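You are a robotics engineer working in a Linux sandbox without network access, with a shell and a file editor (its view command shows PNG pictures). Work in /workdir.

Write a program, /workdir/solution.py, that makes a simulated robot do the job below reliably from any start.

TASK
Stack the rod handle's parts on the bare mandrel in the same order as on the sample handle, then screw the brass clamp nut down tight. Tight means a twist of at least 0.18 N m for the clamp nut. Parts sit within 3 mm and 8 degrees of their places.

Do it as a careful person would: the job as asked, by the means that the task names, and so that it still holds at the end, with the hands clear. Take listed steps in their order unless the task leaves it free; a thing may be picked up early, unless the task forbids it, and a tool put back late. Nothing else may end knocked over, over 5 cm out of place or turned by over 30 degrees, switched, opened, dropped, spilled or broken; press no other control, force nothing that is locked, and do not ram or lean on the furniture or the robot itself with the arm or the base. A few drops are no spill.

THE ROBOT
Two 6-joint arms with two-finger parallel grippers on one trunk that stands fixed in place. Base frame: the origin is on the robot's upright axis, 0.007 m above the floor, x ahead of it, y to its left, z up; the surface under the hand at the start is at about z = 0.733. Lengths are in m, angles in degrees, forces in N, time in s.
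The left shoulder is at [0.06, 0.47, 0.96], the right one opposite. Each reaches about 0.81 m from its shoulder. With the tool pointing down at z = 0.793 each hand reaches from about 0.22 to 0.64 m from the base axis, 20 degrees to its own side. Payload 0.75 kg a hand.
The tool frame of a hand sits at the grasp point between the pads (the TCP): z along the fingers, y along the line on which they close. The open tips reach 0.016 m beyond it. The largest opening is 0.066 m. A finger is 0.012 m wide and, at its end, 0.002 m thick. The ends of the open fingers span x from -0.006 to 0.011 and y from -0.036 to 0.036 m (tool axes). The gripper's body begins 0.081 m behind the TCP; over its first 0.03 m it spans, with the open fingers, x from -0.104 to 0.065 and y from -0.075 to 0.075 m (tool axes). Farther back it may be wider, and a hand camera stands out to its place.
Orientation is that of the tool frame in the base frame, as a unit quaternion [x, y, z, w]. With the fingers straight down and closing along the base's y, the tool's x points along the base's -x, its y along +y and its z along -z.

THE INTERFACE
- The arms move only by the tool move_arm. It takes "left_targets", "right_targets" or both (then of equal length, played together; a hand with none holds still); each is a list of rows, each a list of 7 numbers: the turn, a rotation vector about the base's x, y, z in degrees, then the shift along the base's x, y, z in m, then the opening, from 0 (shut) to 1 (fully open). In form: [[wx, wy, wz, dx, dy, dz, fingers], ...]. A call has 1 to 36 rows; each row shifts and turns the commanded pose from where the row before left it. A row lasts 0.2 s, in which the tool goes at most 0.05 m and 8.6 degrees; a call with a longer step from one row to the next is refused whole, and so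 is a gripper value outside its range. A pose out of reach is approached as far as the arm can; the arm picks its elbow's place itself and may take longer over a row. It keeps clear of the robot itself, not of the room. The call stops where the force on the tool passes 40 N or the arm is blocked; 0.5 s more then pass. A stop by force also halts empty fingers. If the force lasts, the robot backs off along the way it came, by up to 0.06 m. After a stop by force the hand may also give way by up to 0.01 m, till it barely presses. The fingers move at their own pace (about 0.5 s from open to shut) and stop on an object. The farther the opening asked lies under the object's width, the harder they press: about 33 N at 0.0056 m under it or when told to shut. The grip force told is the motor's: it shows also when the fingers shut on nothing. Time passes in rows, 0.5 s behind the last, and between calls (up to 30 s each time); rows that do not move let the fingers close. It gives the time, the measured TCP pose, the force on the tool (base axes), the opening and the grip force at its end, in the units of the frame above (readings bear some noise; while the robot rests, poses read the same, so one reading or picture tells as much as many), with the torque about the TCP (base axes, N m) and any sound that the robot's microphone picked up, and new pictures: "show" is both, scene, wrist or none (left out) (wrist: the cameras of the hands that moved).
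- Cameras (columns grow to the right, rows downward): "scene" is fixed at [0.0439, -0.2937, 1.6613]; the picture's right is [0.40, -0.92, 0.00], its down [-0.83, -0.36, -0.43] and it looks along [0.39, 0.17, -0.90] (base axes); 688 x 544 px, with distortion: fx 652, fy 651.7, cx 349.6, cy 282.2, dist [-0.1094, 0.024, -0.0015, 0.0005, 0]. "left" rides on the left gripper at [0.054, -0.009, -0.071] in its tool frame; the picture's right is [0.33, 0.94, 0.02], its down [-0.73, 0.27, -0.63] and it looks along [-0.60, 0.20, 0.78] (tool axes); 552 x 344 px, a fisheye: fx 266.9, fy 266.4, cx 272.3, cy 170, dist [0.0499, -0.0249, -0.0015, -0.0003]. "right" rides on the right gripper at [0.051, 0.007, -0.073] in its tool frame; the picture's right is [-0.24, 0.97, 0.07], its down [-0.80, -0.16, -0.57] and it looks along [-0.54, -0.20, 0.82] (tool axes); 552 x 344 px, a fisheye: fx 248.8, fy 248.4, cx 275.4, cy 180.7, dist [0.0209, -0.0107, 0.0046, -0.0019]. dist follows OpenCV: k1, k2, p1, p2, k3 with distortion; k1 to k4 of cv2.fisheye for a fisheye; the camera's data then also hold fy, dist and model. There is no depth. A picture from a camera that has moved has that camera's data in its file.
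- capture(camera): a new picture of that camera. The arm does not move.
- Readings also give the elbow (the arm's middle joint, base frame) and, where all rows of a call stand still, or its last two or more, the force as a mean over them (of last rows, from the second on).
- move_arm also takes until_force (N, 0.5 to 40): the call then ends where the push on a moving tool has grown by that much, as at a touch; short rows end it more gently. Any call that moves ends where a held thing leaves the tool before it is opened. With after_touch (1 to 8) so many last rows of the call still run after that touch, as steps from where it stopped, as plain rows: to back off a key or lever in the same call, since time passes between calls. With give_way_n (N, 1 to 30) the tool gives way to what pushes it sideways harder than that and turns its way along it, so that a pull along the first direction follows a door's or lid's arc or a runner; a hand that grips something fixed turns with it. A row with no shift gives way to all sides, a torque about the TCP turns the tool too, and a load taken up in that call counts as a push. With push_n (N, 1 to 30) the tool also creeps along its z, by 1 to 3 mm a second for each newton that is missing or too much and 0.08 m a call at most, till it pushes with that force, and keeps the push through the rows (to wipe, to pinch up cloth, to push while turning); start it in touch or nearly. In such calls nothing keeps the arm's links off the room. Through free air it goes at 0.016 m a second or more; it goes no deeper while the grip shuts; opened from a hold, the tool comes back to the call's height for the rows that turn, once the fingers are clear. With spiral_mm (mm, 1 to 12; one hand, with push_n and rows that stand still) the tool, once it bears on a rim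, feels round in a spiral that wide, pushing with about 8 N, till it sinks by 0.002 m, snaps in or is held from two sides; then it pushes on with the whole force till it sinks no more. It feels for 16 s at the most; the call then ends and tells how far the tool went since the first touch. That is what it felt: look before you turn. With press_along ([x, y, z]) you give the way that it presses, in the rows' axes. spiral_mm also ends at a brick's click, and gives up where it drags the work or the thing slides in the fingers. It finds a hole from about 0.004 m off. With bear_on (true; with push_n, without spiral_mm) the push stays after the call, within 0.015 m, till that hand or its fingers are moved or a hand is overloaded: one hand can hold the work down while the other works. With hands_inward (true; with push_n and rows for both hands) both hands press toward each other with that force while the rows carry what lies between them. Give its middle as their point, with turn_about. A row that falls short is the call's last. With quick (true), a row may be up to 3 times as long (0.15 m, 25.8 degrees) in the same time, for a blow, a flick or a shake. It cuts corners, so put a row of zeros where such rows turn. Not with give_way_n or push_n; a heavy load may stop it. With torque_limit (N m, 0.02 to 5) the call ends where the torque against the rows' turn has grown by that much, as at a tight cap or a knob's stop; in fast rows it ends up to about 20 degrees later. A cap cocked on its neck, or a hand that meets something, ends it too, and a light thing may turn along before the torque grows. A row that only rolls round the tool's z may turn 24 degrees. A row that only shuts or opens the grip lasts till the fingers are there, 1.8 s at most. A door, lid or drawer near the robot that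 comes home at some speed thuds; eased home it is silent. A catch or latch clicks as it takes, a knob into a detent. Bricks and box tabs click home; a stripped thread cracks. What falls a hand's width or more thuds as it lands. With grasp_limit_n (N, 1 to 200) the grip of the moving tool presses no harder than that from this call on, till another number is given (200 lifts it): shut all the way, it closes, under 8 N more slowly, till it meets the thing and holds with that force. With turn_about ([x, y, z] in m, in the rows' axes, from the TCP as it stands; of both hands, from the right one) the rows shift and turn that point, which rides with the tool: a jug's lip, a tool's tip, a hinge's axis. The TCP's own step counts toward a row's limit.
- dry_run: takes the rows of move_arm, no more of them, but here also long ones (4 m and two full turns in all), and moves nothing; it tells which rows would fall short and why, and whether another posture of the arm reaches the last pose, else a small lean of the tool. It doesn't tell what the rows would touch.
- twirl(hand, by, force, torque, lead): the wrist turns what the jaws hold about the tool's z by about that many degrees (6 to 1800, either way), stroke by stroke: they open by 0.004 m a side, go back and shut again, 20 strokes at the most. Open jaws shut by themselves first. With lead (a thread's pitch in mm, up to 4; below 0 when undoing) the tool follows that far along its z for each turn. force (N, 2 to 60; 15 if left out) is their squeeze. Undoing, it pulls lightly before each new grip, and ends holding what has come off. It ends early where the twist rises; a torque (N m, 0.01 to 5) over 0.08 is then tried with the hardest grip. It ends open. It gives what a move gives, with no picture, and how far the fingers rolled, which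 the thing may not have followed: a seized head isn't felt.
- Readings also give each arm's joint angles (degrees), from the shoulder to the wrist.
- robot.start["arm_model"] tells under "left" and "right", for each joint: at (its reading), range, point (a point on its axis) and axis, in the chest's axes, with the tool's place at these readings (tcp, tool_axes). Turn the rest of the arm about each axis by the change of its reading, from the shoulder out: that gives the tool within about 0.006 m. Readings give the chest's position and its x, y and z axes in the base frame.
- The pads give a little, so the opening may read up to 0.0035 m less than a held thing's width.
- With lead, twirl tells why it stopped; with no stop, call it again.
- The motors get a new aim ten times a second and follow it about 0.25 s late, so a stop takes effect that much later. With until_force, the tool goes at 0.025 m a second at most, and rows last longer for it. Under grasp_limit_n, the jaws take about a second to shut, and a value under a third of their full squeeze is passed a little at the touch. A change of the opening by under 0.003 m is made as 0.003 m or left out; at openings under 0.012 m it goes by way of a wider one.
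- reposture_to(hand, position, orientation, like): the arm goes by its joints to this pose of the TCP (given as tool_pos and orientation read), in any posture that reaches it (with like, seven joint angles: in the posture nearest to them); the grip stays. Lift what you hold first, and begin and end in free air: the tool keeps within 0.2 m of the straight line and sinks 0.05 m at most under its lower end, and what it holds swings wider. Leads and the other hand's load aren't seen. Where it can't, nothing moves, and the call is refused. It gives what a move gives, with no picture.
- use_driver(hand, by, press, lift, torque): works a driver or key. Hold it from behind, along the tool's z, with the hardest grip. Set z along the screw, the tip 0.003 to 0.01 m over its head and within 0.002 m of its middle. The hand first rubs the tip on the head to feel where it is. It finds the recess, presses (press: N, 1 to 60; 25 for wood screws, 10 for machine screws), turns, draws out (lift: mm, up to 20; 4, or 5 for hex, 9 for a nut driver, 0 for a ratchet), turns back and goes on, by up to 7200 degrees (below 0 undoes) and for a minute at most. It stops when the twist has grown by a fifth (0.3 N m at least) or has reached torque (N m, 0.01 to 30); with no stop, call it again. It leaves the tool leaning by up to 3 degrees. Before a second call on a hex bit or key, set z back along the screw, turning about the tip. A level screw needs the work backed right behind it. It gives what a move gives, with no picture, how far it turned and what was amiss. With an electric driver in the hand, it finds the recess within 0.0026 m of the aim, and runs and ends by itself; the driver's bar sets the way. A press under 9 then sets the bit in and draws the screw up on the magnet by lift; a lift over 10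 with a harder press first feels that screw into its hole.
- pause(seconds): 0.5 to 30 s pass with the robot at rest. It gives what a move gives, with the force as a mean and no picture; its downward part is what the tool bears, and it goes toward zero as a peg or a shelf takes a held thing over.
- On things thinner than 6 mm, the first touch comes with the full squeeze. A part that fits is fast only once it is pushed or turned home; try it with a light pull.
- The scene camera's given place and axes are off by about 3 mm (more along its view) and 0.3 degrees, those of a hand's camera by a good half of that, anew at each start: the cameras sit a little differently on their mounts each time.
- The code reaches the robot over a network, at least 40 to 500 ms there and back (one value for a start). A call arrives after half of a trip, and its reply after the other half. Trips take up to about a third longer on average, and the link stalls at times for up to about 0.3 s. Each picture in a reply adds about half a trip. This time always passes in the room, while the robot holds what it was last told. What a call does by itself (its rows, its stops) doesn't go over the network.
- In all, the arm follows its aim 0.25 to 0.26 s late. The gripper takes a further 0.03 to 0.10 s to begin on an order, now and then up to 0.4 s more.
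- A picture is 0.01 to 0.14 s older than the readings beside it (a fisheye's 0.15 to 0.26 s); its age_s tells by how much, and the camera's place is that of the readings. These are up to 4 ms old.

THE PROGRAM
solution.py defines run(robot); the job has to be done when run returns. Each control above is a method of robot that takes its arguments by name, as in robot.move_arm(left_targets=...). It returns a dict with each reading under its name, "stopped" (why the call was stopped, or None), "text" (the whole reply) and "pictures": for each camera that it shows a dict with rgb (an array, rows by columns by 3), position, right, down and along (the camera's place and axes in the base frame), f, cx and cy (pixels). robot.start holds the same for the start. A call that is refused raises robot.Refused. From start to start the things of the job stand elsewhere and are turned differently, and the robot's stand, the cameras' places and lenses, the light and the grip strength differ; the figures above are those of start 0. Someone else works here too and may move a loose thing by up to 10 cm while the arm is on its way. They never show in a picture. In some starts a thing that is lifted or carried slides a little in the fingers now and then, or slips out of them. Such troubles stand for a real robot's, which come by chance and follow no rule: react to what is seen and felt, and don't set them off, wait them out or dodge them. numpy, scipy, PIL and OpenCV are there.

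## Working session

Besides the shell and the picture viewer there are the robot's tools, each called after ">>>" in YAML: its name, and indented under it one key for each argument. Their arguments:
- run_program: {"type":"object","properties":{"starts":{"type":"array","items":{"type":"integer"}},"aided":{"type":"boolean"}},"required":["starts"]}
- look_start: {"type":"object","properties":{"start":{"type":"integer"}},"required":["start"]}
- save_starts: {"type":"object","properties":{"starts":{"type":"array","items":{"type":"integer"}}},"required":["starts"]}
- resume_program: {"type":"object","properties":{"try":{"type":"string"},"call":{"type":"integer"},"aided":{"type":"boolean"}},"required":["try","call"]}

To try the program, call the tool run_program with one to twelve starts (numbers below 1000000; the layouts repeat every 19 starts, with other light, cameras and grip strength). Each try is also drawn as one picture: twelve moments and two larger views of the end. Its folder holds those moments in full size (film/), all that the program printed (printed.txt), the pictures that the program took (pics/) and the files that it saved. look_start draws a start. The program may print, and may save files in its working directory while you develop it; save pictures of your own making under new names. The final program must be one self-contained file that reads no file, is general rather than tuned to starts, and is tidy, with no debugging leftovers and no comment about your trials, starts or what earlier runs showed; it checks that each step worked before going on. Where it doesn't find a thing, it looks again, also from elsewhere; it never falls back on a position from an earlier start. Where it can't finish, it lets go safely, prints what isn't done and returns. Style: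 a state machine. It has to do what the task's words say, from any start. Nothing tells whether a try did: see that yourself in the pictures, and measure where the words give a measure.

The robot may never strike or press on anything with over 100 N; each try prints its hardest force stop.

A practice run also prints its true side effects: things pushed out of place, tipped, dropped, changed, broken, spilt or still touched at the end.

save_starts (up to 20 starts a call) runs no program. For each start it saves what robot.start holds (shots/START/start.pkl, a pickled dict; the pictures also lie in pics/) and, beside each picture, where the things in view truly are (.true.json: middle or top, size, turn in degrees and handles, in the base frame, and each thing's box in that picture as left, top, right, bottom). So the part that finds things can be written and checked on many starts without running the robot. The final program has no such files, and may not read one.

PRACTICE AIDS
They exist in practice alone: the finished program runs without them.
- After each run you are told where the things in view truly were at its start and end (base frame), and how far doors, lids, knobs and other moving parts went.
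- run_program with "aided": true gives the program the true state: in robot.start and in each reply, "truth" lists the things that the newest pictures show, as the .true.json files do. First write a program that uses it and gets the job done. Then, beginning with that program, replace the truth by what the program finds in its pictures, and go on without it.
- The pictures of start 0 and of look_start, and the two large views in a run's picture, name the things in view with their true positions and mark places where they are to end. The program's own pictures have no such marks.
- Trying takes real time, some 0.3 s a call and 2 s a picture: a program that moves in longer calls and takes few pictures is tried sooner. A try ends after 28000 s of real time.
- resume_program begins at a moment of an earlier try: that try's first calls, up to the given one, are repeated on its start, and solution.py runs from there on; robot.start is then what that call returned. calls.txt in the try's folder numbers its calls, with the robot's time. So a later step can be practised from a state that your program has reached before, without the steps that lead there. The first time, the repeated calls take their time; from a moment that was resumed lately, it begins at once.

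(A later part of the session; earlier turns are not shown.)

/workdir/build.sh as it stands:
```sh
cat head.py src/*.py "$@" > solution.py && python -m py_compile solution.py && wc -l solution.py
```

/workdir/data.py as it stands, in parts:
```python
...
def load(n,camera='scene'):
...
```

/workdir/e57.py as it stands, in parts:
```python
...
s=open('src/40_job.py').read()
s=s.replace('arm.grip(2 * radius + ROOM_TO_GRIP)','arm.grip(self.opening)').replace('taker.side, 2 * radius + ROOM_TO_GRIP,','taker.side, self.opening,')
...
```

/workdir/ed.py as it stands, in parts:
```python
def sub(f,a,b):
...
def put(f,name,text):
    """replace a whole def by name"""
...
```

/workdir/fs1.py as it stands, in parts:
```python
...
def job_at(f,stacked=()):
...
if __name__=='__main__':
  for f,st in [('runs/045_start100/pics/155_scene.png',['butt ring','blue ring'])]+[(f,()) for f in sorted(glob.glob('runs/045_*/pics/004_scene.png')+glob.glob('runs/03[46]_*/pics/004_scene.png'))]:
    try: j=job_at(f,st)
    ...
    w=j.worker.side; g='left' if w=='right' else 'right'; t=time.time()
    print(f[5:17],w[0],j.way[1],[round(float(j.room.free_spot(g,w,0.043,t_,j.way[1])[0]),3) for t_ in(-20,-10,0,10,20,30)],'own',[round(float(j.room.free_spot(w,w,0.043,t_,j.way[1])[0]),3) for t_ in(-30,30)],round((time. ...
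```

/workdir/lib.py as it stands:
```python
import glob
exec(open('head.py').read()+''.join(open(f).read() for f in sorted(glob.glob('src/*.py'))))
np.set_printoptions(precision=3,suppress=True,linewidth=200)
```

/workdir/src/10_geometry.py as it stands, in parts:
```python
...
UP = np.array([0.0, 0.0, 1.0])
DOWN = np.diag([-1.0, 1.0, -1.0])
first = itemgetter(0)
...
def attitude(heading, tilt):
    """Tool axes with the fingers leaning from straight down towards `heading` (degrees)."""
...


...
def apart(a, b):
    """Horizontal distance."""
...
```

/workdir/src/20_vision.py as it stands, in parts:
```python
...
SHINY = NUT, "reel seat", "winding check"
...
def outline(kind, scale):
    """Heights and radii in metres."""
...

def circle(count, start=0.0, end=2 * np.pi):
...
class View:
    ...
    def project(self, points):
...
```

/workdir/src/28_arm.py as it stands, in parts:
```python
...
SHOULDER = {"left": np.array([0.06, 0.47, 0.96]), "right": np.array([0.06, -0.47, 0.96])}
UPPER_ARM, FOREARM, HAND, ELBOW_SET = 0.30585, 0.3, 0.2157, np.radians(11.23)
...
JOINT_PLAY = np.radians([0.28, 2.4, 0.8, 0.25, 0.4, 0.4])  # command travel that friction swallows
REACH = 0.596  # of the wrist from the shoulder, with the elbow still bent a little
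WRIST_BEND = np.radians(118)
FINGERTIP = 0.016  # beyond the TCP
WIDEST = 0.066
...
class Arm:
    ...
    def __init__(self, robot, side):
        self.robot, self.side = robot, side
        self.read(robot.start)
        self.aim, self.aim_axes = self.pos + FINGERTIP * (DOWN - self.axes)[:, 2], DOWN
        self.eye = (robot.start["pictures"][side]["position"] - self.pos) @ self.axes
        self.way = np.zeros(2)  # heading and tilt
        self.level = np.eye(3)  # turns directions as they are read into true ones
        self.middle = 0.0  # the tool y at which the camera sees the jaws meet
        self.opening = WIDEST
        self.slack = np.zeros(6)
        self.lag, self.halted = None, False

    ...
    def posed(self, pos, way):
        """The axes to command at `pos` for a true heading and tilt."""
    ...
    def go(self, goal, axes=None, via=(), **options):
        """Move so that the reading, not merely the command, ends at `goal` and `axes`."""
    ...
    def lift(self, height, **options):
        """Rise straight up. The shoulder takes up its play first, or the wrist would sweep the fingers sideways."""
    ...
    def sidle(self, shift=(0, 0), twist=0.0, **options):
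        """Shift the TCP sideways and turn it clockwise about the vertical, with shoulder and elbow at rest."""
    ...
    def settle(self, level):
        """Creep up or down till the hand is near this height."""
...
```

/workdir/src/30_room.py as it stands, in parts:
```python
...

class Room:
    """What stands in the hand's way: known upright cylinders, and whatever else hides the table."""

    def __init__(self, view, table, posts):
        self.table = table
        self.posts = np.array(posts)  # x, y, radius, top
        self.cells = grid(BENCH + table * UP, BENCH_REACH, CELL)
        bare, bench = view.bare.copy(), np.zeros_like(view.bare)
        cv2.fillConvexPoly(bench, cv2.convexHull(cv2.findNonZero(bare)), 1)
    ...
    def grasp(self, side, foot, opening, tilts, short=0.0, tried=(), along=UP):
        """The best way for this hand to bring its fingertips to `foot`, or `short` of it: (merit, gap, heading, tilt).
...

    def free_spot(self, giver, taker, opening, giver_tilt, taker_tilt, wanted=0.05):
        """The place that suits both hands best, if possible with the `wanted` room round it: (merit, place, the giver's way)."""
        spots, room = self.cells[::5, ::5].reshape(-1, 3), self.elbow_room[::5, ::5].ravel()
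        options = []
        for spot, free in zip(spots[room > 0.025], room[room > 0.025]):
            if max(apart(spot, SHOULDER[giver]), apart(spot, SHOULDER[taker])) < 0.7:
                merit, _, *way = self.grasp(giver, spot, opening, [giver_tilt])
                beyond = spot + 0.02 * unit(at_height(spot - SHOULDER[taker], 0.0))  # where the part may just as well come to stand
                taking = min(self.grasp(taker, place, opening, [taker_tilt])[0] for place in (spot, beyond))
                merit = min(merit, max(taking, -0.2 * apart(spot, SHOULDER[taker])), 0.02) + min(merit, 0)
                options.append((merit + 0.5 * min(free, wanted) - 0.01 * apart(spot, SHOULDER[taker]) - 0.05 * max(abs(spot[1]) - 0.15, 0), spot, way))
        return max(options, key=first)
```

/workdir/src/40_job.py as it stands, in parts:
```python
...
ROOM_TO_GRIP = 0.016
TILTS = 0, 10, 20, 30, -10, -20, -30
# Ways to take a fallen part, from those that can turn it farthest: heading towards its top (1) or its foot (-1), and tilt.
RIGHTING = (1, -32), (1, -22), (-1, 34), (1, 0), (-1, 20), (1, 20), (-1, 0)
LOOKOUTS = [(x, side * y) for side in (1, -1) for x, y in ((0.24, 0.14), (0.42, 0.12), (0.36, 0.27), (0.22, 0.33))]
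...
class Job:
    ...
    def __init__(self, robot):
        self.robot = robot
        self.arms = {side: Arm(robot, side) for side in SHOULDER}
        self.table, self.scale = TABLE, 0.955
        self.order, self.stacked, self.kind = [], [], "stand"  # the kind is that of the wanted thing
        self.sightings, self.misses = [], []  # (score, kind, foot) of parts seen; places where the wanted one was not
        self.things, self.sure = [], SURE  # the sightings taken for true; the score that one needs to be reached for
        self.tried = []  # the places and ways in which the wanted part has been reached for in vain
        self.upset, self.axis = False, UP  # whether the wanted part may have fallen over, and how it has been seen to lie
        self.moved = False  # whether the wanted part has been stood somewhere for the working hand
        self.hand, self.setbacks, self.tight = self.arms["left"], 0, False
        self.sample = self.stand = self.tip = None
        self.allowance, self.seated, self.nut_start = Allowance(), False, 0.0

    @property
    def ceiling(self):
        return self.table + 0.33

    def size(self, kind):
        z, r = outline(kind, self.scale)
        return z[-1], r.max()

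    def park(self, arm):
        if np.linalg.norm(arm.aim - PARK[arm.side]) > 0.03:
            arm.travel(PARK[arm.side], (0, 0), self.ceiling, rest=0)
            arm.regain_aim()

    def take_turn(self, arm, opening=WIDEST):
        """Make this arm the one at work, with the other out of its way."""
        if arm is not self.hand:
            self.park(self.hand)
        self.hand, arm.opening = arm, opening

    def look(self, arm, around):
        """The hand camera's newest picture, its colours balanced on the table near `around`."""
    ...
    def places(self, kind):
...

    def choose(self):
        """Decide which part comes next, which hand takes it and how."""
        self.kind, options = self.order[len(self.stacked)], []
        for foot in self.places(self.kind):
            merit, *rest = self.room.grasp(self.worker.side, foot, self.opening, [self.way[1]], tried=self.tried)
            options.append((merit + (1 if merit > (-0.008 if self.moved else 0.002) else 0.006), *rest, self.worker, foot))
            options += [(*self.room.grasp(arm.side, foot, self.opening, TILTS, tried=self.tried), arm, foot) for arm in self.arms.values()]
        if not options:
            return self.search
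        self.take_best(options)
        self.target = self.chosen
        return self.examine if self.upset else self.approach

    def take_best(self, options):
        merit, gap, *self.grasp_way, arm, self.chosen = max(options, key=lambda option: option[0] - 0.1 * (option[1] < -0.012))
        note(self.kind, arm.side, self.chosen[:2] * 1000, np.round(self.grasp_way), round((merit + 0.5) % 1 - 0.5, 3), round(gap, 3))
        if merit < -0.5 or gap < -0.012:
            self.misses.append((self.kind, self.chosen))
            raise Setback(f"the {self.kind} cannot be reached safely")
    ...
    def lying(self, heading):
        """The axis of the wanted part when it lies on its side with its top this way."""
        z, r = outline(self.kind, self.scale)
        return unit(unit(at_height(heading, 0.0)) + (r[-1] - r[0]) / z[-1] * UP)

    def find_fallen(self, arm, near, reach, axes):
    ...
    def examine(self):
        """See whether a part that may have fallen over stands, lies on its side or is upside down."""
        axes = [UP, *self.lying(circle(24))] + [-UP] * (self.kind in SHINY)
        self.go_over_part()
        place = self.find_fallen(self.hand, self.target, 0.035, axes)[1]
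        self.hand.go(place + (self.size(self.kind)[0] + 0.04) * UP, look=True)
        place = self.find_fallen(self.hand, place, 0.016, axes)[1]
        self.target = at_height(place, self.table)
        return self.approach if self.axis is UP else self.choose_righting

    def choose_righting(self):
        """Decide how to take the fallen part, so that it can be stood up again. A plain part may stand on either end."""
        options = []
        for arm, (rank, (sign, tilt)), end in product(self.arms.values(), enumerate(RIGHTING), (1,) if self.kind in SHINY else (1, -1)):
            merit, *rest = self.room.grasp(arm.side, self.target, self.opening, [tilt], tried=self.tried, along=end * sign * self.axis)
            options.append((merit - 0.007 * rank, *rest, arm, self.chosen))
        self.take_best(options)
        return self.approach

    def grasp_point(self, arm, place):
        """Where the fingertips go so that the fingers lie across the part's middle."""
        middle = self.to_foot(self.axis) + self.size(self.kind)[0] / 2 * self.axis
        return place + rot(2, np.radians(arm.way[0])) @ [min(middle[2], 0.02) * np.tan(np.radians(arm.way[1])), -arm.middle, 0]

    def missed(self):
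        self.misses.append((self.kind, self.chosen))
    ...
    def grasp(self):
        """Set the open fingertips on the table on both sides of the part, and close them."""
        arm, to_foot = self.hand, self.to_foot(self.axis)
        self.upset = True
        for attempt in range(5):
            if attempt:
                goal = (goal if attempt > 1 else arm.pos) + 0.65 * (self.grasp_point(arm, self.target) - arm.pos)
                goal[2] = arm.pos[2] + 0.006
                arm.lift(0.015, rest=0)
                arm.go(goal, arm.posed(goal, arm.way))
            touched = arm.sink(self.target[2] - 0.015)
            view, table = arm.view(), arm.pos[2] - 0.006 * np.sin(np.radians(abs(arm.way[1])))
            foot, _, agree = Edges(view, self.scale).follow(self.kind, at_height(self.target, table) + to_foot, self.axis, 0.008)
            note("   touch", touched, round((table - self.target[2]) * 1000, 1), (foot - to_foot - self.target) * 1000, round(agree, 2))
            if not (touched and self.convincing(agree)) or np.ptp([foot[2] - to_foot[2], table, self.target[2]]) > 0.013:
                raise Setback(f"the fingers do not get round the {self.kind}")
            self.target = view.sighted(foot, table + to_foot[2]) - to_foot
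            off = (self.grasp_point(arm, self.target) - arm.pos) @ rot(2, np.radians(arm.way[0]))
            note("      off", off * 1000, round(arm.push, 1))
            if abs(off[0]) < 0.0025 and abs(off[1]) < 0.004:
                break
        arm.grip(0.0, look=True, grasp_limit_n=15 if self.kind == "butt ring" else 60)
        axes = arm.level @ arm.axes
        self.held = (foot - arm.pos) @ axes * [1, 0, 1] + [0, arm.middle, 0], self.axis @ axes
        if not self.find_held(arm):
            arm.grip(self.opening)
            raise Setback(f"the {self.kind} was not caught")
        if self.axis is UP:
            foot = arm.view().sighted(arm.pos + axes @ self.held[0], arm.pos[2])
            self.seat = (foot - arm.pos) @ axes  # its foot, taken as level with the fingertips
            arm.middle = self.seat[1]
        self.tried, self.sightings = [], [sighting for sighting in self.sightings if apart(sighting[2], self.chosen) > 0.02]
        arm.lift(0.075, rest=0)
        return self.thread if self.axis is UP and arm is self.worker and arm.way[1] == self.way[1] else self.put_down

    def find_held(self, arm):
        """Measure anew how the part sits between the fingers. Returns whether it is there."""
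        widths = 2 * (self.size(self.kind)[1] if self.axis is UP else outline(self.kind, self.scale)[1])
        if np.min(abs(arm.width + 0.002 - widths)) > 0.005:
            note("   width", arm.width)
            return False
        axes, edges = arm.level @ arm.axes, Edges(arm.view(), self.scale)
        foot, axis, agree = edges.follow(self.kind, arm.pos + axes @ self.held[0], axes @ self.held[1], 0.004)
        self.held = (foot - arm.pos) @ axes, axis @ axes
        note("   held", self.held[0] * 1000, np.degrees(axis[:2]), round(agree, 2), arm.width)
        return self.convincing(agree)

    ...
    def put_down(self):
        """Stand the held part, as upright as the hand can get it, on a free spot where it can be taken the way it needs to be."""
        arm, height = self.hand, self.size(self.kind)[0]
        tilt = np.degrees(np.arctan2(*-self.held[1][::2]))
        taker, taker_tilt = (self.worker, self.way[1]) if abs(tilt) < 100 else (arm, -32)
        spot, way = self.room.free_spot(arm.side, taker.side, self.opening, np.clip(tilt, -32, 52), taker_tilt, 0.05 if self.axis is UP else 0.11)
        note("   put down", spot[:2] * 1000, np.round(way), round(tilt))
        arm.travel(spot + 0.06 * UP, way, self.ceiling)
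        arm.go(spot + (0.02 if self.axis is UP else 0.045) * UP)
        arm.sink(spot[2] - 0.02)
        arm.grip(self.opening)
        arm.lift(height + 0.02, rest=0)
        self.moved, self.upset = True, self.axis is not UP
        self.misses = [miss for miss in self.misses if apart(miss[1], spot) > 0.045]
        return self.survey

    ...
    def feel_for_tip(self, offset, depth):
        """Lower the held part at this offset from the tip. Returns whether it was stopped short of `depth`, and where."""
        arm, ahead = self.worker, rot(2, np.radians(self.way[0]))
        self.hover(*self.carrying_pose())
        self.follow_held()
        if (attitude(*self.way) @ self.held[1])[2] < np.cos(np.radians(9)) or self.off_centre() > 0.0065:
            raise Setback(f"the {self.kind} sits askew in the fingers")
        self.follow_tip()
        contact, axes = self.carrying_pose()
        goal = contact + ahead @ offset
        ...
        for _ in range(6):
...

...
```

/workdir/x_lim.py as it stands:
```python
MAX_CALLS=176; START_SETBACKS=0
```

```bash
cd /workdir && export OMP_NUM_THREADS=1 && cat > fs2.py <<'EOF'
from fs1 import *
ims=[]
for f in sys.argv[1:]:
    j=job_at(f'runs/{f}_scene.png'); im=j.scene.rgb.astype(np.uint8).copy(); im=cv2.resize(im,None,fx=2,fy=2); r=j.room; w=j.worker.side; g='left' if w=='right' else 'right'
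    for spot,free in zip(r.cells[::3,::3].reshape(-1,3),r.elbow_room[::3,::3].ravel()):
        if free>0.025:
            m=r.grasp(w,spot,0.043,[j.way[1]])[0]
            cv2.circle(im,tuple((2*j.scene.project(spot)).astype(int).tolist()),3,(0,255,0) if m>0 else (255,255,0) if m>-0.5 else (255,0,0),-1)
    ims.append(im[100:900,500:1300])
cv2.imwrite('v/a.png',np.hstack(ims)[...,::-1])
EOF
python fs2.py 045_start106/pics/004 045_start101/pics/004
```

```text
(no output)
```

View /workdir/v/a.png

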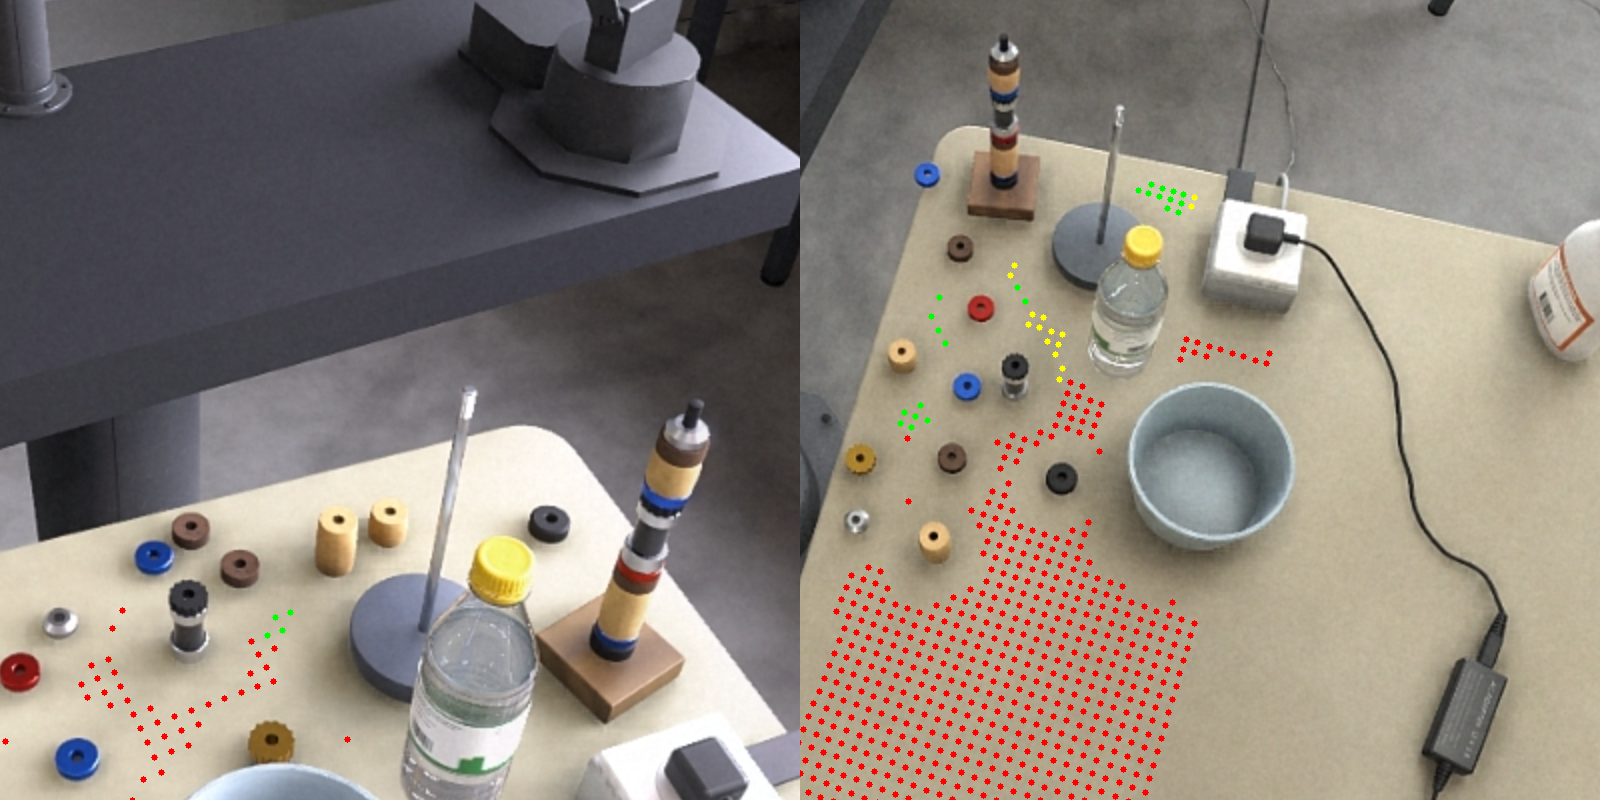

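```bash
cd /workdir && export OMP_NUM_THREADS=1 && cat > e69.py <<'EOF'
from ed import *
put('room','free_spot','''    def free_spot(self, giver, taker, opening, giver_tilt, taker_tilt, wanted=0.05):
        """The place that suits both hands best, if possible with the `wanted` room round it: (merit, place, the giver's way)."""
        spots, room = self.cells[::3, ::3].reshape(-1, 3), self.elbow_room[::3, ::3].ravel()
        far = apart(spots, SHOULDER[taker])
        appeal = 0.5 * np.minimum(room, wanted) + 3 * np.minimum(room - 0.025, 0) - 0.05 * np.maximum(abs(spots[:, 1]) - 0.15, 0)
        appeal -= 0.01 * far + 0.7 * np.maximum(far + 0.02 - span(taker_tilt), 0)  # the part may come to stand a little farther off
        appeal -= (room < 0.018) | (apart(spots, SHOULDER[giver]) > span(giver_tilt))
        best = -np.inf, None, None
        for i in np.argsort(-appeal):
            if appeal[i] + 0.02 <= best[0]:
                break
            giving, _, *way = self.grasp(giver, spots[i], opening, [giver_tilt])
            taking = max(self.grasp(taker, spots[i], opening, [taker_tilt])[0], -0.03)
            best = max(best, (appeal[i] + min(giving, taking, 0.02) + min(giving, 0), spots[i], way), key=first)
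        return best
''')
sub('room','''class Room:''','''def span(tilt):
    """About how far from its shoulder a hand with this tilt reaches on the table."""
    return REACH - 0.014 + HAND * np.sin(np.radians(abs(tilt)))


class Room:''')
put('job','choose','''    def choose(self):
        """Decide which part comes next and how to take it: straight to the mandrel, or to a better spot first."""
        self.kind, worker = self.order[len(self.stacked)], self.worker
        feet, tilts = self.places(self.kind), [self.way[1], self.way[1] + LEEWAY * self.moved]
        if not feet:
            return self.search
        options = [(*self.room.grasp(worker.side, foot, self.opening, tilts, tried=self.tried), worker, foot) for foot in feet]
        if max(map(first, options)) < (-0.008 if self.moved else 0.002):
            for tilt, arm, foot in product(TILTS, self.arms.values(), feet):
                merit, *rest = self.room.grasp(arm.side, foot, self.opening, [tilt], tried=self.tried)
                merit -= 0.006 + 1.5e-4 * abs(tilt)
                if merit > max(map(first, options)):
                    merit += min(self.room.free_spot(arm.side, worker.side, self.opening, tilt, self.way[1])[0] - 0.025, 0)
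                    options.append((merit, *rest, arm, foot))
        self.take_best(options)
        self.target = self.chosen
        return self.examine if self.upset else self.approach
''')
sub('job','''TILTS = 0, 10, 20, 30, -10, -20, -30
''','''TILTS = 0, 10, 20, 30, -10, -20, -30
LEEWAY = 5  # degrees by which a part may be threaded with more tilt than is needed
''')
sub('job','''arm is self.worker and arm.way[1] == self.way[1] else''','''arm is self.worker and 0 <= arm.way[1] - self.way[1] <= LEEWAY else''')
sub('job','''        if (attitude(*self.way) @ self.held[1])[2] <''','''        if (attitude(*self.grasp_way) @ self.held[1])[2] <''')
sub('job','''        spot, way = self.room.free_spot(''','''        _, spot, way = self.room.free_spot(''')
sub('job','''        self.moved, self.upset = True, self.axis is not UP
''','''        self.setbacks += self.moved
        self.moved, self.upset = True, self.axis is not UP
''')
sub('arm','''self.pos + FINGERTIP * (DOWN - self.axes)[:, 2], DOWN''','''self.pos + FINGERTIP * (DOWN - self.axes)[:, 2] + SAG * UP, DOWN''')
sub('arm','''REACH = 0.596''','''SAG = 0.006  # of a resting hand below its command
REACH = 0.596''')
sub('job','''                goal = (goal if attempt > 1 else arm.pos) + 0.65 * (self.grasp_point(arm, self.target) - arm.pos)
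                goal[2] = arm.pos[2] + 0.006
                arm.lift(0.015, rest=0)
                arm.go(goal, arm.posed(goal, arm.way))
''','''                shift = self.grasp_point(arm, self.target) - arm.pos
                arm.settle(arm.pos[2] + 0.005)
                arm.sidle(0.85 * shift)
''')
EOF
python e69.py; sed -i "s/runs\/03\[46\]_/runs\/036_/" fs1.py; timeout 560 python fs1.py
```

```text
045_start100 l 3 [0.015, -0.007, -0.003, 0.015, 0.02, 0.03] own [0.031, 0.035] 0.1
036_start14/ l 0 [0.032, 0.038, 0.038, 0.038, 0.035, 0.03] own [0.024, 0.024] 0.1
036_start19/ r 7 [0.022, 0.022, 0.022, 0.022, 0.025, 0.025] own [0.034, 0.034] 0.1
036_start20/ r 21 [0.02, 0.02, 0.02, 0.02, 0.02, 0.019] own [0.033, 0.033] 0.1
036_start21/ l 0 [0.009, 0.01, 0.01, 0.019, 0.017, 0.012] own [0.033, 0.037] 0.2
036_start24/ l 3 [-0.0, 0.009, 0.001, 0.013, 0.014, 0.01] own [0.022, 0.031] 0.1
036_start26/ r 12 [0.015, 0.015, 0.015, 0.015, 0.015, 0.015] own [0.036, 0.038] 0.1
036_start29/ r 0 [0.025, 0.026, 0.027, 0.027, 0.027, 0.023] own [0.037, 0.037] 0.2
036_start33/ l 0 [0.024, 0.038, 0.038, 0.036, 0.027, 0.025] own [0.018, 0.025] 0.2
045_start100 l 3 [-0.011, -0.006, -0.003, 0.009, 0.009, 0.008] own [0.025, 0.028] 0.1
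045_start101 l 0 [0.018, 0.025, 0.029, 0.028, 0.021, 0.019] own [0.013, 0.02] 0.1
045_start102 r 12 [0.013, 0.012, 0.017, 0.018, 0.018, 0.012] own [0.034, 0.038] 0.1
045_start103 l 0 [0.025, 0.029, 0.033, 0.031, 0.028, 0.017] own [0.015, 0.021] 0.1
045_start104 l 0 [0.028, 0.032, 0.029, 0.032, 0.032, 0.032] own [0.024, 0.025] 0.1
045_start105 r 0 [0.029, 0.03, 0.032, 0.032, 0.032, 0.03] own [0.038, 0.038] 0.1
045_start106 l 4 [0.007, 0.011, 0.012, 0.01, 0.006, -0.005] own [-0.025, -0.003] 0.1
045_start107 l 0 [0.025, 0.028, 0.029, 0.03, 0.03, 0.03] own [0.023, 0.025] 0.0
045_start108 l 0 [0.028, 0.037, 0.037, 0.037, 0.032, 0.028] own [0.023, 0.028] 0.3
045_start109 l 0 [0.036, 0.037, 0.037, 0.037, 0.037, 0.035] own [0.032, 0.031] 0.1
```

```bash
cd /workdir && export OMP_NUM_THREADS=1 && cat > e70.py <<'EOF'
from ed import *
sub('job','''    @property
    def opening(self):
        return 2 * self.size(self.kind)[1] + ROOM_TO_GRIP
''','''    @property
    def endwise(self):
        """Whether the wanted part is taken by its ends."""
        return abs(attitude(*self.grasp_way)[:, 1] @ self.axis) > 0.7

    def opening_for(self, endwise):
        height, radius = self.size(self.kind)
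        return min((height if endwise else 2 * radius) + ROOM_TO_GRIP, WIDEST)

    @property
    def opening(self):
        return self.opening_for(self.endwise)
''')
put('job','choose_righting','''    def choose_righting(self):
        """Decide how to take the fallen part, so that it can be stood up again. A plain part may stand on either end.

        One that lies against something is first carried off by its ends.
        """
        options = []
        for arm, (rank, (sign, tilt)), end in product(self.arms.values(), enumerate(RIGHTING), (1,) if self.kind in SHINY else (1, -1)):
            merit, *rest = self.room.grasp(arm.side, self.target, self.opening_for(False), [tilt], tried=self.tried, along=end * sign * self.axis)
            options.append((merit - 0.007 * rank, *rest, arm, self.chosen))
        for arm, sign in product(self.arms.values(), (1, -1) if abs(self.axis[2]) < 0.7 else ()):
            merit, *rest = self.room.grasp(arm.side, self.target, self.opening_for(True), TILTS, tried=self.tried, along=sign * np.cross(UP, self.axis))
            options.append((merit - 0.035, *rest, arm, self.chosen))
        self.take_best(options)
        return self.approach
''')
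sub('job','''        self.tried = []  # the places and ways in which the wanted part has been reached for in vain
''','''        self.grasp_way, self.tried = (0, 0), []  # how the wanted part is reached for; the places and ways that were in vain
''')
sub('job','''        self.held = (foot - arm.pos) @ axes * [1, 0, 1] + [0, arm.middle, 0], self.axis @ axes
''','''        self.held = (foot - arm.pos) @ axes, self.axis @ axes
        self.held[0][1] = arm.middle - self.endwise * self.held[1][1] * self.size(self.kind)[0] / 2
''')
sub('job','''        widths = 2 * (self.size(self.kind)[1] if self.axis is UP else outline(self.kind, self.scale)[1])
''','''        z, r = outline(self.kind, self.scale)
        widths = z[-1] if self.endwise else 2 * (r.max() if self.axis is UP else r)
''')
sub('job','''        tilt = np.degrees(np.arctan2(*-self.held[1][::2]))
''','''        tilt = arm.way[1] if self.endwise else np.degrees(np.arctan2(*-self.held[1][::2]))
''')
EOF
python e70.py; cat > st100.py <<'EOF'
import pickle,base64,numpy as np
S=pickle.load(open('runs/046_start100/snaps.pkl','rb')); s=S[151,'choose']
s['stacked']=['butt ring','blue ring']; s['kind']='long cork'; s['upset']=True; s['moved']=True
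s['sightings']=[(0.8,'long cork',np.array([0.389,0.1,s['table']]))]+[x for x in s['sightings'] if x[1]!='long cork']
for a in s['arms'].values(): a['aim']=a['aim']+[0,0,0.006]; print('#',a['aim'],a['opening'])
print("import base64\nSTATE=pickle.loads(base64.b64decode(%r))\nFIRST='survey'\nMAX_CALLS=190; START_SETBACKS=22"%base64.b64encode(pickle.dumps(s)))
EOF
python st100.py > st.py; head -2 st.py; sh build.sh dev.py st.py exp.py
```

```text
# [0.24  0.54  1.066] 0.03901261989456915
# [ 0.24  -0.54   1.066] 0.04301261989456916
1757 solution.py
```

>>> resume_program:
  try: "045_start100"
  call: 165
  aided: true

```text
start 100: the program ran to its end; ended at 560 s after 194 calls; force stops 0; side effects: rh rear is still touched; picture: runs/047_start100/film.png
truly, at the start (base frame, m): mandrel stand middle [0.445, 0.085, 0.845], turned -88.0 degrees; butt ring middle [0.357, 0.129, 0.739], turned -90.0 degrees; trim ring middle [0.332, 0.245, 0.737], turned -132.0 degrees; long cork grip middle [0.494, -0.076, 0.755], turned -145.0 degrees; burl ring middle [0.316, 0.098, 0.738], turned 60.0 degrees; trim ring middle [0.502, -0.132, 0.737], turned -14.0 degrees; rod reel seat middle [0.334, -0.202, 0.761], turned -134.0 degrees; trim ring middle [0.328, 0.044, 0.737], turned -38.0 degrees; short cork grip middle [0.36, 0.005, 0.745], turned 12.0 degrees; burl ring middle [0.387, -0.081, 0.738], turned -167.0 degrees; winding check middle [0.332, -0.058, 0.737], turned 144.0 degrees; clamp nut middle [0.452, -0.06, 0.74], turned -98.0 degrees; sample rod handle middle [0.462, 0.199, 0.846], turned -98.0 degrees; lid middle [0.62, 0.094, 0.943], turned -26.0 degrees; water bottle middle [0.62, 0.094, 0.839], turned -26.0 degrees; spooler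 plug middle [0.618, 0.202, 0.795], turned -84.0 degrees
truly, at the end (base frame, m): mandrel stand middle [0.445, 0.085, 0.845], turned -88.0 degrees; butt ring middle [0.446, 0.086, 0.76], turned -73.0 degrees; trim ring middle [0.446, 0.085, 0.77], turned -116.0 degrees; long cork grip middle [0.493, -0.013, 0.81], turned -91.0 degrees; burl ring middle [0.315, 0.097, 0.738], turned 59.0 degrees; trim ring middle [0.502, -0.132, 0.737], turned -14.0 degrees; rod reel seat middle [0.334, -0.202, 0.761], turned -134.0 degrees; trim ring middle [0.328, 0.044, 0.737], turned -38.0 degrees; short cork grip middle [0.36, 0.005, 0.745], turned 12.0 degrees; burl ring middle [0.387, -0.081, 0.738], turned -167.0 degrees; winding check middle [0.332, -0.058, 0.737], turned 144.0 degrees; clamp nut middle [0.452, -0.06, 0.74], turned -98.0 degrees; soaking tub middle [0.63, -0.049, 0.769], turned -84.0 degrees; water bottle middle [0.62, 0.094, 0.839], turned -26.0 degrees; lid middle [0.62, 0.094, 0.943], turned -26.0 degrees; sample rod handle middle [0.462, 0.199, 0.846], turned -98.0 degrees
truly, parts that move: power switch turns from -12 (shut) to 12 (open) degrees: 12 at the start, 12 to 12 on the way, 12 at the end
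194 Not done: still to be put on the mandrel: blue ring, red ring, burl ring, burl ring, long cork, short cork, reel
194 Not done: the nut is not tight.
```

```bash
cd /workdir && grep -v "clear\|kinds" runs/047_start100/notes.txt | cut -c1-84
```

```text
1    fallen [  90.  -500.   737.3] 0.0
1 long cork left [384.  98.] [-193.  -20.] -0.007 0.028
3    lies [   5.1    0.7 -100.9] 5 [28.2 95.9  0. ] 0.98 [1.74, 0.87, 0.83, 1.74, 1.
4    lies [  1.1   0.4 -83.8] 4 [28.7 95.8  0. ] 0.99 [1.73, 0.76, 0.72, 1.71, 1.75,
4 long cork left [384.  98.] [-192.  -30.] -0.041 0.025
5    lies [ -3.1  -2.7 -84.3] 5 [28.3 95.9  0. ] 1.0 [1.78, 1.78, 1.78]
6    lies [ -7.9   0.7 -69.1] 5 [28.5 95.9  0. ] 1.0 [1.76, 1.76, 1.76]
19    touch True -9.8 [-1.1 -1.4 -2.2] 0.93
19       off [-3.6  0.9 -3. ] 7.6
44    touch True 0.5 [1.  3.4 7.2] 0.92
44       off [ 3.6 -1.3 -3. ] 9.3
67    touch True 0.1 [1.3 2.6 7.1] 0.96
67       off [ 2.2 -1.6 -3. ] 6.1
68    held [ -0.5  20.2 -19.6] [16.1 54.9] 0.91 0.0439
69    put down [366. 184.] [-97. -30.] -30
100    fallen [372.  164.  737.3] 0.87
100 long cork left [387.8 163. ] [-127.    1.] -0.005 0.014
101    lies [ -17.8   15.6 -122.9] 3 [ 98.5 -17.5   0. ] 0.99 [0.73, 0.78, 1.74, 1.7
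102    lies [ -0.   -1.5 -83.1] 2 [ 98.6 -16.6   0. ] 1.0 [0.69, 1.71, 1.75, 1.73, 1
102 long cork left [387.8 163. ] [-187.  -22.] -0.027 0.011
103    lies [   0.2   -5.9 -102. ] 6 [ 98.5 -17.    0. ] 1.0 [1.73, 1.73, 1.74]
104    lies [ -3.7  -0.5 -69.6] 5 [ 98.5 -17.2   0. ] 1.0 [1.74, 1.74, 1.74]
116    touch True -9.8 [-0.7 -1.  -9. ] 0.7
116       off [-1.1  2.4 -2.2] 10.9
117    held [-18.2  -1.1 -26.8] [56.8 -7. ] 0.87 0.0245
118    put down [498. -20.] [-186.  -32.] -109
154    fallen [496.  -18.  737.3] 0.81
154 long cork right [496. -18.] [46. 30.] 0.001 0.028
155    lies [ -8.3   7.7 -87.5] 2 [-99.9   3.3   0. ] 0.93 [0.55, 0.74, 0.83, 1.46, 
156    lies [  0.5   2.  -83.4] 1 [-99.9   4.    0. ] 0.96 [0.49, 0.51, 1.62, 1.55, 
156 long cork left [496. -18.] [-180.  -32.] -0.026 0.002
159    lies [  3.5  -9.2 -76.6] 6 [-99.3  11.5   0. ] 1.0 [1.75, 1.76, 1.75]
160    lies [ -7.8   1.2 -68.3] 6 [-99.5  10.4   0. ] 0.99 [1.72, 1.72, 1.72]
175    touch True -9.6 [-1.2 -0.7 -1.8] 0.84
175       off [-4.1  1.3 -3.2] 4.8
192    touch True 0.2 [-1.6  1.8  7.8] 0.96
192       off [ 2.4 -0.7 -3.2] 9.8
193    held [17.1 -0.  -9.9] [-57.2   3.3] 0.76 0.0248
194 Not done: still to be put on the mandrel: blue ring, red ring, burl ring, burl r
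194 Not done: the nut is not tight.
```

```bash
cd /workdir && python tr1.py 047_start100 19 67 | cut -c1-100 | awk 'NR==1 || (NR>=7 && NR<=14) || (NR>=19 && NR<=26) || (NR>=32 && NR<=39) || NR>=45'
```

```text
19 3 cmd r2.9 z6.8 | r501.7 z735.6 [ 58.3  38.8 103.5 -58.4  27.  -83.6] F [-2.8  1.8  7.6] pic
25 1 cmd r1.1 z2.9 | r501.9 z735.9 [ 58.1  38.7 103.4 -57.7  26.9 -84.1] F [ 1.  -0.6 -5. ] 
26 1 cmd r1.1 z2.9 | r505.5 z741.2 [ 58.1  38.2 103.4 -58.3  26.6 -83.7] F [ 2.8 -5.5 -4.2] 
27 3 cmd r2.8 z1.4 | r508.5 z743.0 [ 57.9  38.2 103.4 -60.2  26.1 -81.9] F [ 1.3 -2.5 -3.5] 
28 2 cmd r0.0 z-2.0 | r509.2 z743.3 [ 57.9  38.2 103.4 -60.6  26.  -81.5] F [ 2.2 -3.8 -2.6] 
29 2 cmd r-0.7 z-1.9 | r508.9 z743.3 [ 57.9  38.2 103.4 -60.6  26.1 -81.6] F [ 0.5  1.6 -1.5] 
30 2 cmd r-0.7 z-1.9 | r509.2 z743.5 [ 57.9  38.2 103.4 -60.8  26.1 -81.4] F [-0.6  0.3 -1.4] 
31 2 cmd r-0.7 z-1.9 | r508.3 z742.7 [ 57.9  38.2 103.4 -59.9  26.1 -82.2] F [ 0.3 -0.5 -1. ] 
32 2 cmd r-0.7 z-1.9 | r508.8 z743.1 [ 57.8  38.2 103.4 -60.4  26.1 -81.8] F [-0.8  1.4  0.1] 
37 2 cmd r-0.8 z-1.9 | r507.9 z742.3 [ 57.8  38.2 103.4 -59.9  26.1 -82.3] F [-1.6  2.9  1.8] 
38 2 cmd r-0.8 z-1.9 | r508.1 z741.0 [ 57.8  38.4 103.4 -60.4  26.1 -81.6] F [0.4 0.6 2.2] 
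39 2 cmd r0.0 z-2.0 | r507.6 z739.9 [ 57.8  38.5 103.4 -60.7  26.1 -81.4] F [-1.   0.5  2.8] 
40 2 cmd r0.0 z-2.0 | r507.6 z738.2 [ 57.8  38.8 103.4 -61.1  26.1 -80.8] F [-1.1  0.   2.6] 
41 2 cmd r0.0 z-2.0 | r507.1 z736.4 [ 57.9  39.1 103.4 -61.5  26.1 -80.3] F [-0.5  0.5  3.3] 
42 2 cmd r0.0 z-2.0 | r507.8 z736.4 [ 57.9  39.1 103.4 -62.2  26.1 -79.5] F [-3.1  2.8  6.2] 
43 2 cmd r-0.8 z-1.9 | r508.2 z736.4 [ 57.9  39.2 103.4 -62.8  26.1 -78.8] F [-4.5  2.7  8.9] 
44 3 cmd r2.9 z6.8 | r507.9 z736.1 [ 57.9  39.2 103.4 -62.5  26.  -79.7] F [-2.1  1.3  9.3] pic
50 1 cmd r1.1 z2.9 | r510.0 z736.4 [ 57.8  39.2 103.2 -62.1  25.5 -80.2] F [ 0.5 -2.4 -3.1] 
51 1 cmd r1.1 z2.9 | r510.5 z737.8 [ 57.8  39.1 103.2 -62.3  25.5 -79.6] F [ 2.2 -2.8 -3.7] 
52 1 cmd r1.1 z2.9 | r511.1 z741.1 [ 57.8  38.6 103.2 -61.3  25.5 -80.6] F [ 1.2 -0.6 -4.3] 
53 3 cmd r-3.6 z-1.7 | r507.8 z740.1 [ 57.9  38.6 103.2 -59.8  26.3 -82. ] F [ 1.5 -1.3 -4.3] 
54 2 cmd r0.0 z-2.0 | r508.1 z740.3 [ 57.9  38.6 103.2 -60.   26.3 -81.8] F [ 2.4 -2.4 -3.1] 
55 2 cmd r-0.7 z-1.9 | r509.0 z740.8 [ 57.9  38.6 103.2 -60.7  26.3 -81.2] F [ 1.5 -1.9 -2.4] 
56 2 cmd r-0.7 z-1.9 | r509.3 z741.0 [ 57.9  38.6 103.2 -60.9  26.3 -81.2] F [ 1.3 -0.2 -2. ] 
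57 2 cmd r-0.7 z-1.9 | r509.8 z741.3 [ 57.9  38.6 103.2 -61.3  26.3 -80.7] F [ 2.1 -1.5 -1.5] 
63 2 cmd r-0.8 z-1.9 | r507.7 z739.6 [ 58.   38.7 103.2 -60.2  26.4 -81.6] F [-1.2  3.1  1.5] 
64 2 cmd r-0.8 z-1.9 | r507.3 z737.7 [ 58.   38.9 103.2 -60.5  26.4 -81.5] F [-2.2  1.7  2.6] 
65 2 cmd r0.0 z-2.0 | r507.2 z736.6 [ 58.   39.1 103.2 -60.9  26.4 -81. ] F [-1.   0.   2.6] 
66 2 cmd r0.0 z-2.0 | r507.3 z736.3 [ 58.1  39.2 103.2 -61.1  26.4 -80.7] F [-4.1  5.   7.8] 
67 3 cmd r2.9 z6.8 | r507.2 z736.2 [ 58.   39.2 103.1 -60.8  26.4 -81.3] F [-2.7  5.1  6.1] pic
```

```bash
cd /workdir && cat > e71.py <<'EOF'
from ed import *
sub('job','''                shift = self.grasp_point(arm, self.target) - arm.pos
                arm.settle(arm.pos[2] + 0.005)
                arm.sidle(0.85 * shift)
''','''                arm.settle(arm.pos[2] + 0.004)
                arm.sidle(0.85 * (self.grasp_point(arm, self.target) - arm.pos))
''')
sub('job','''        taker, taker_tilt = (self.worker''','''        if self.kind not in SHINY:  # either end will do
            tilt = (tilt + 80) % 180 - 80
        taker, taker_tilt = (self.worker''')
EOF
python e71.py; echo "MAX_CALLS=2000; START_SETBACKS=10" > x_lim.py && sh build.sh dev.py x_lim.py exp.py
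```

```text
1753 solution.py
```

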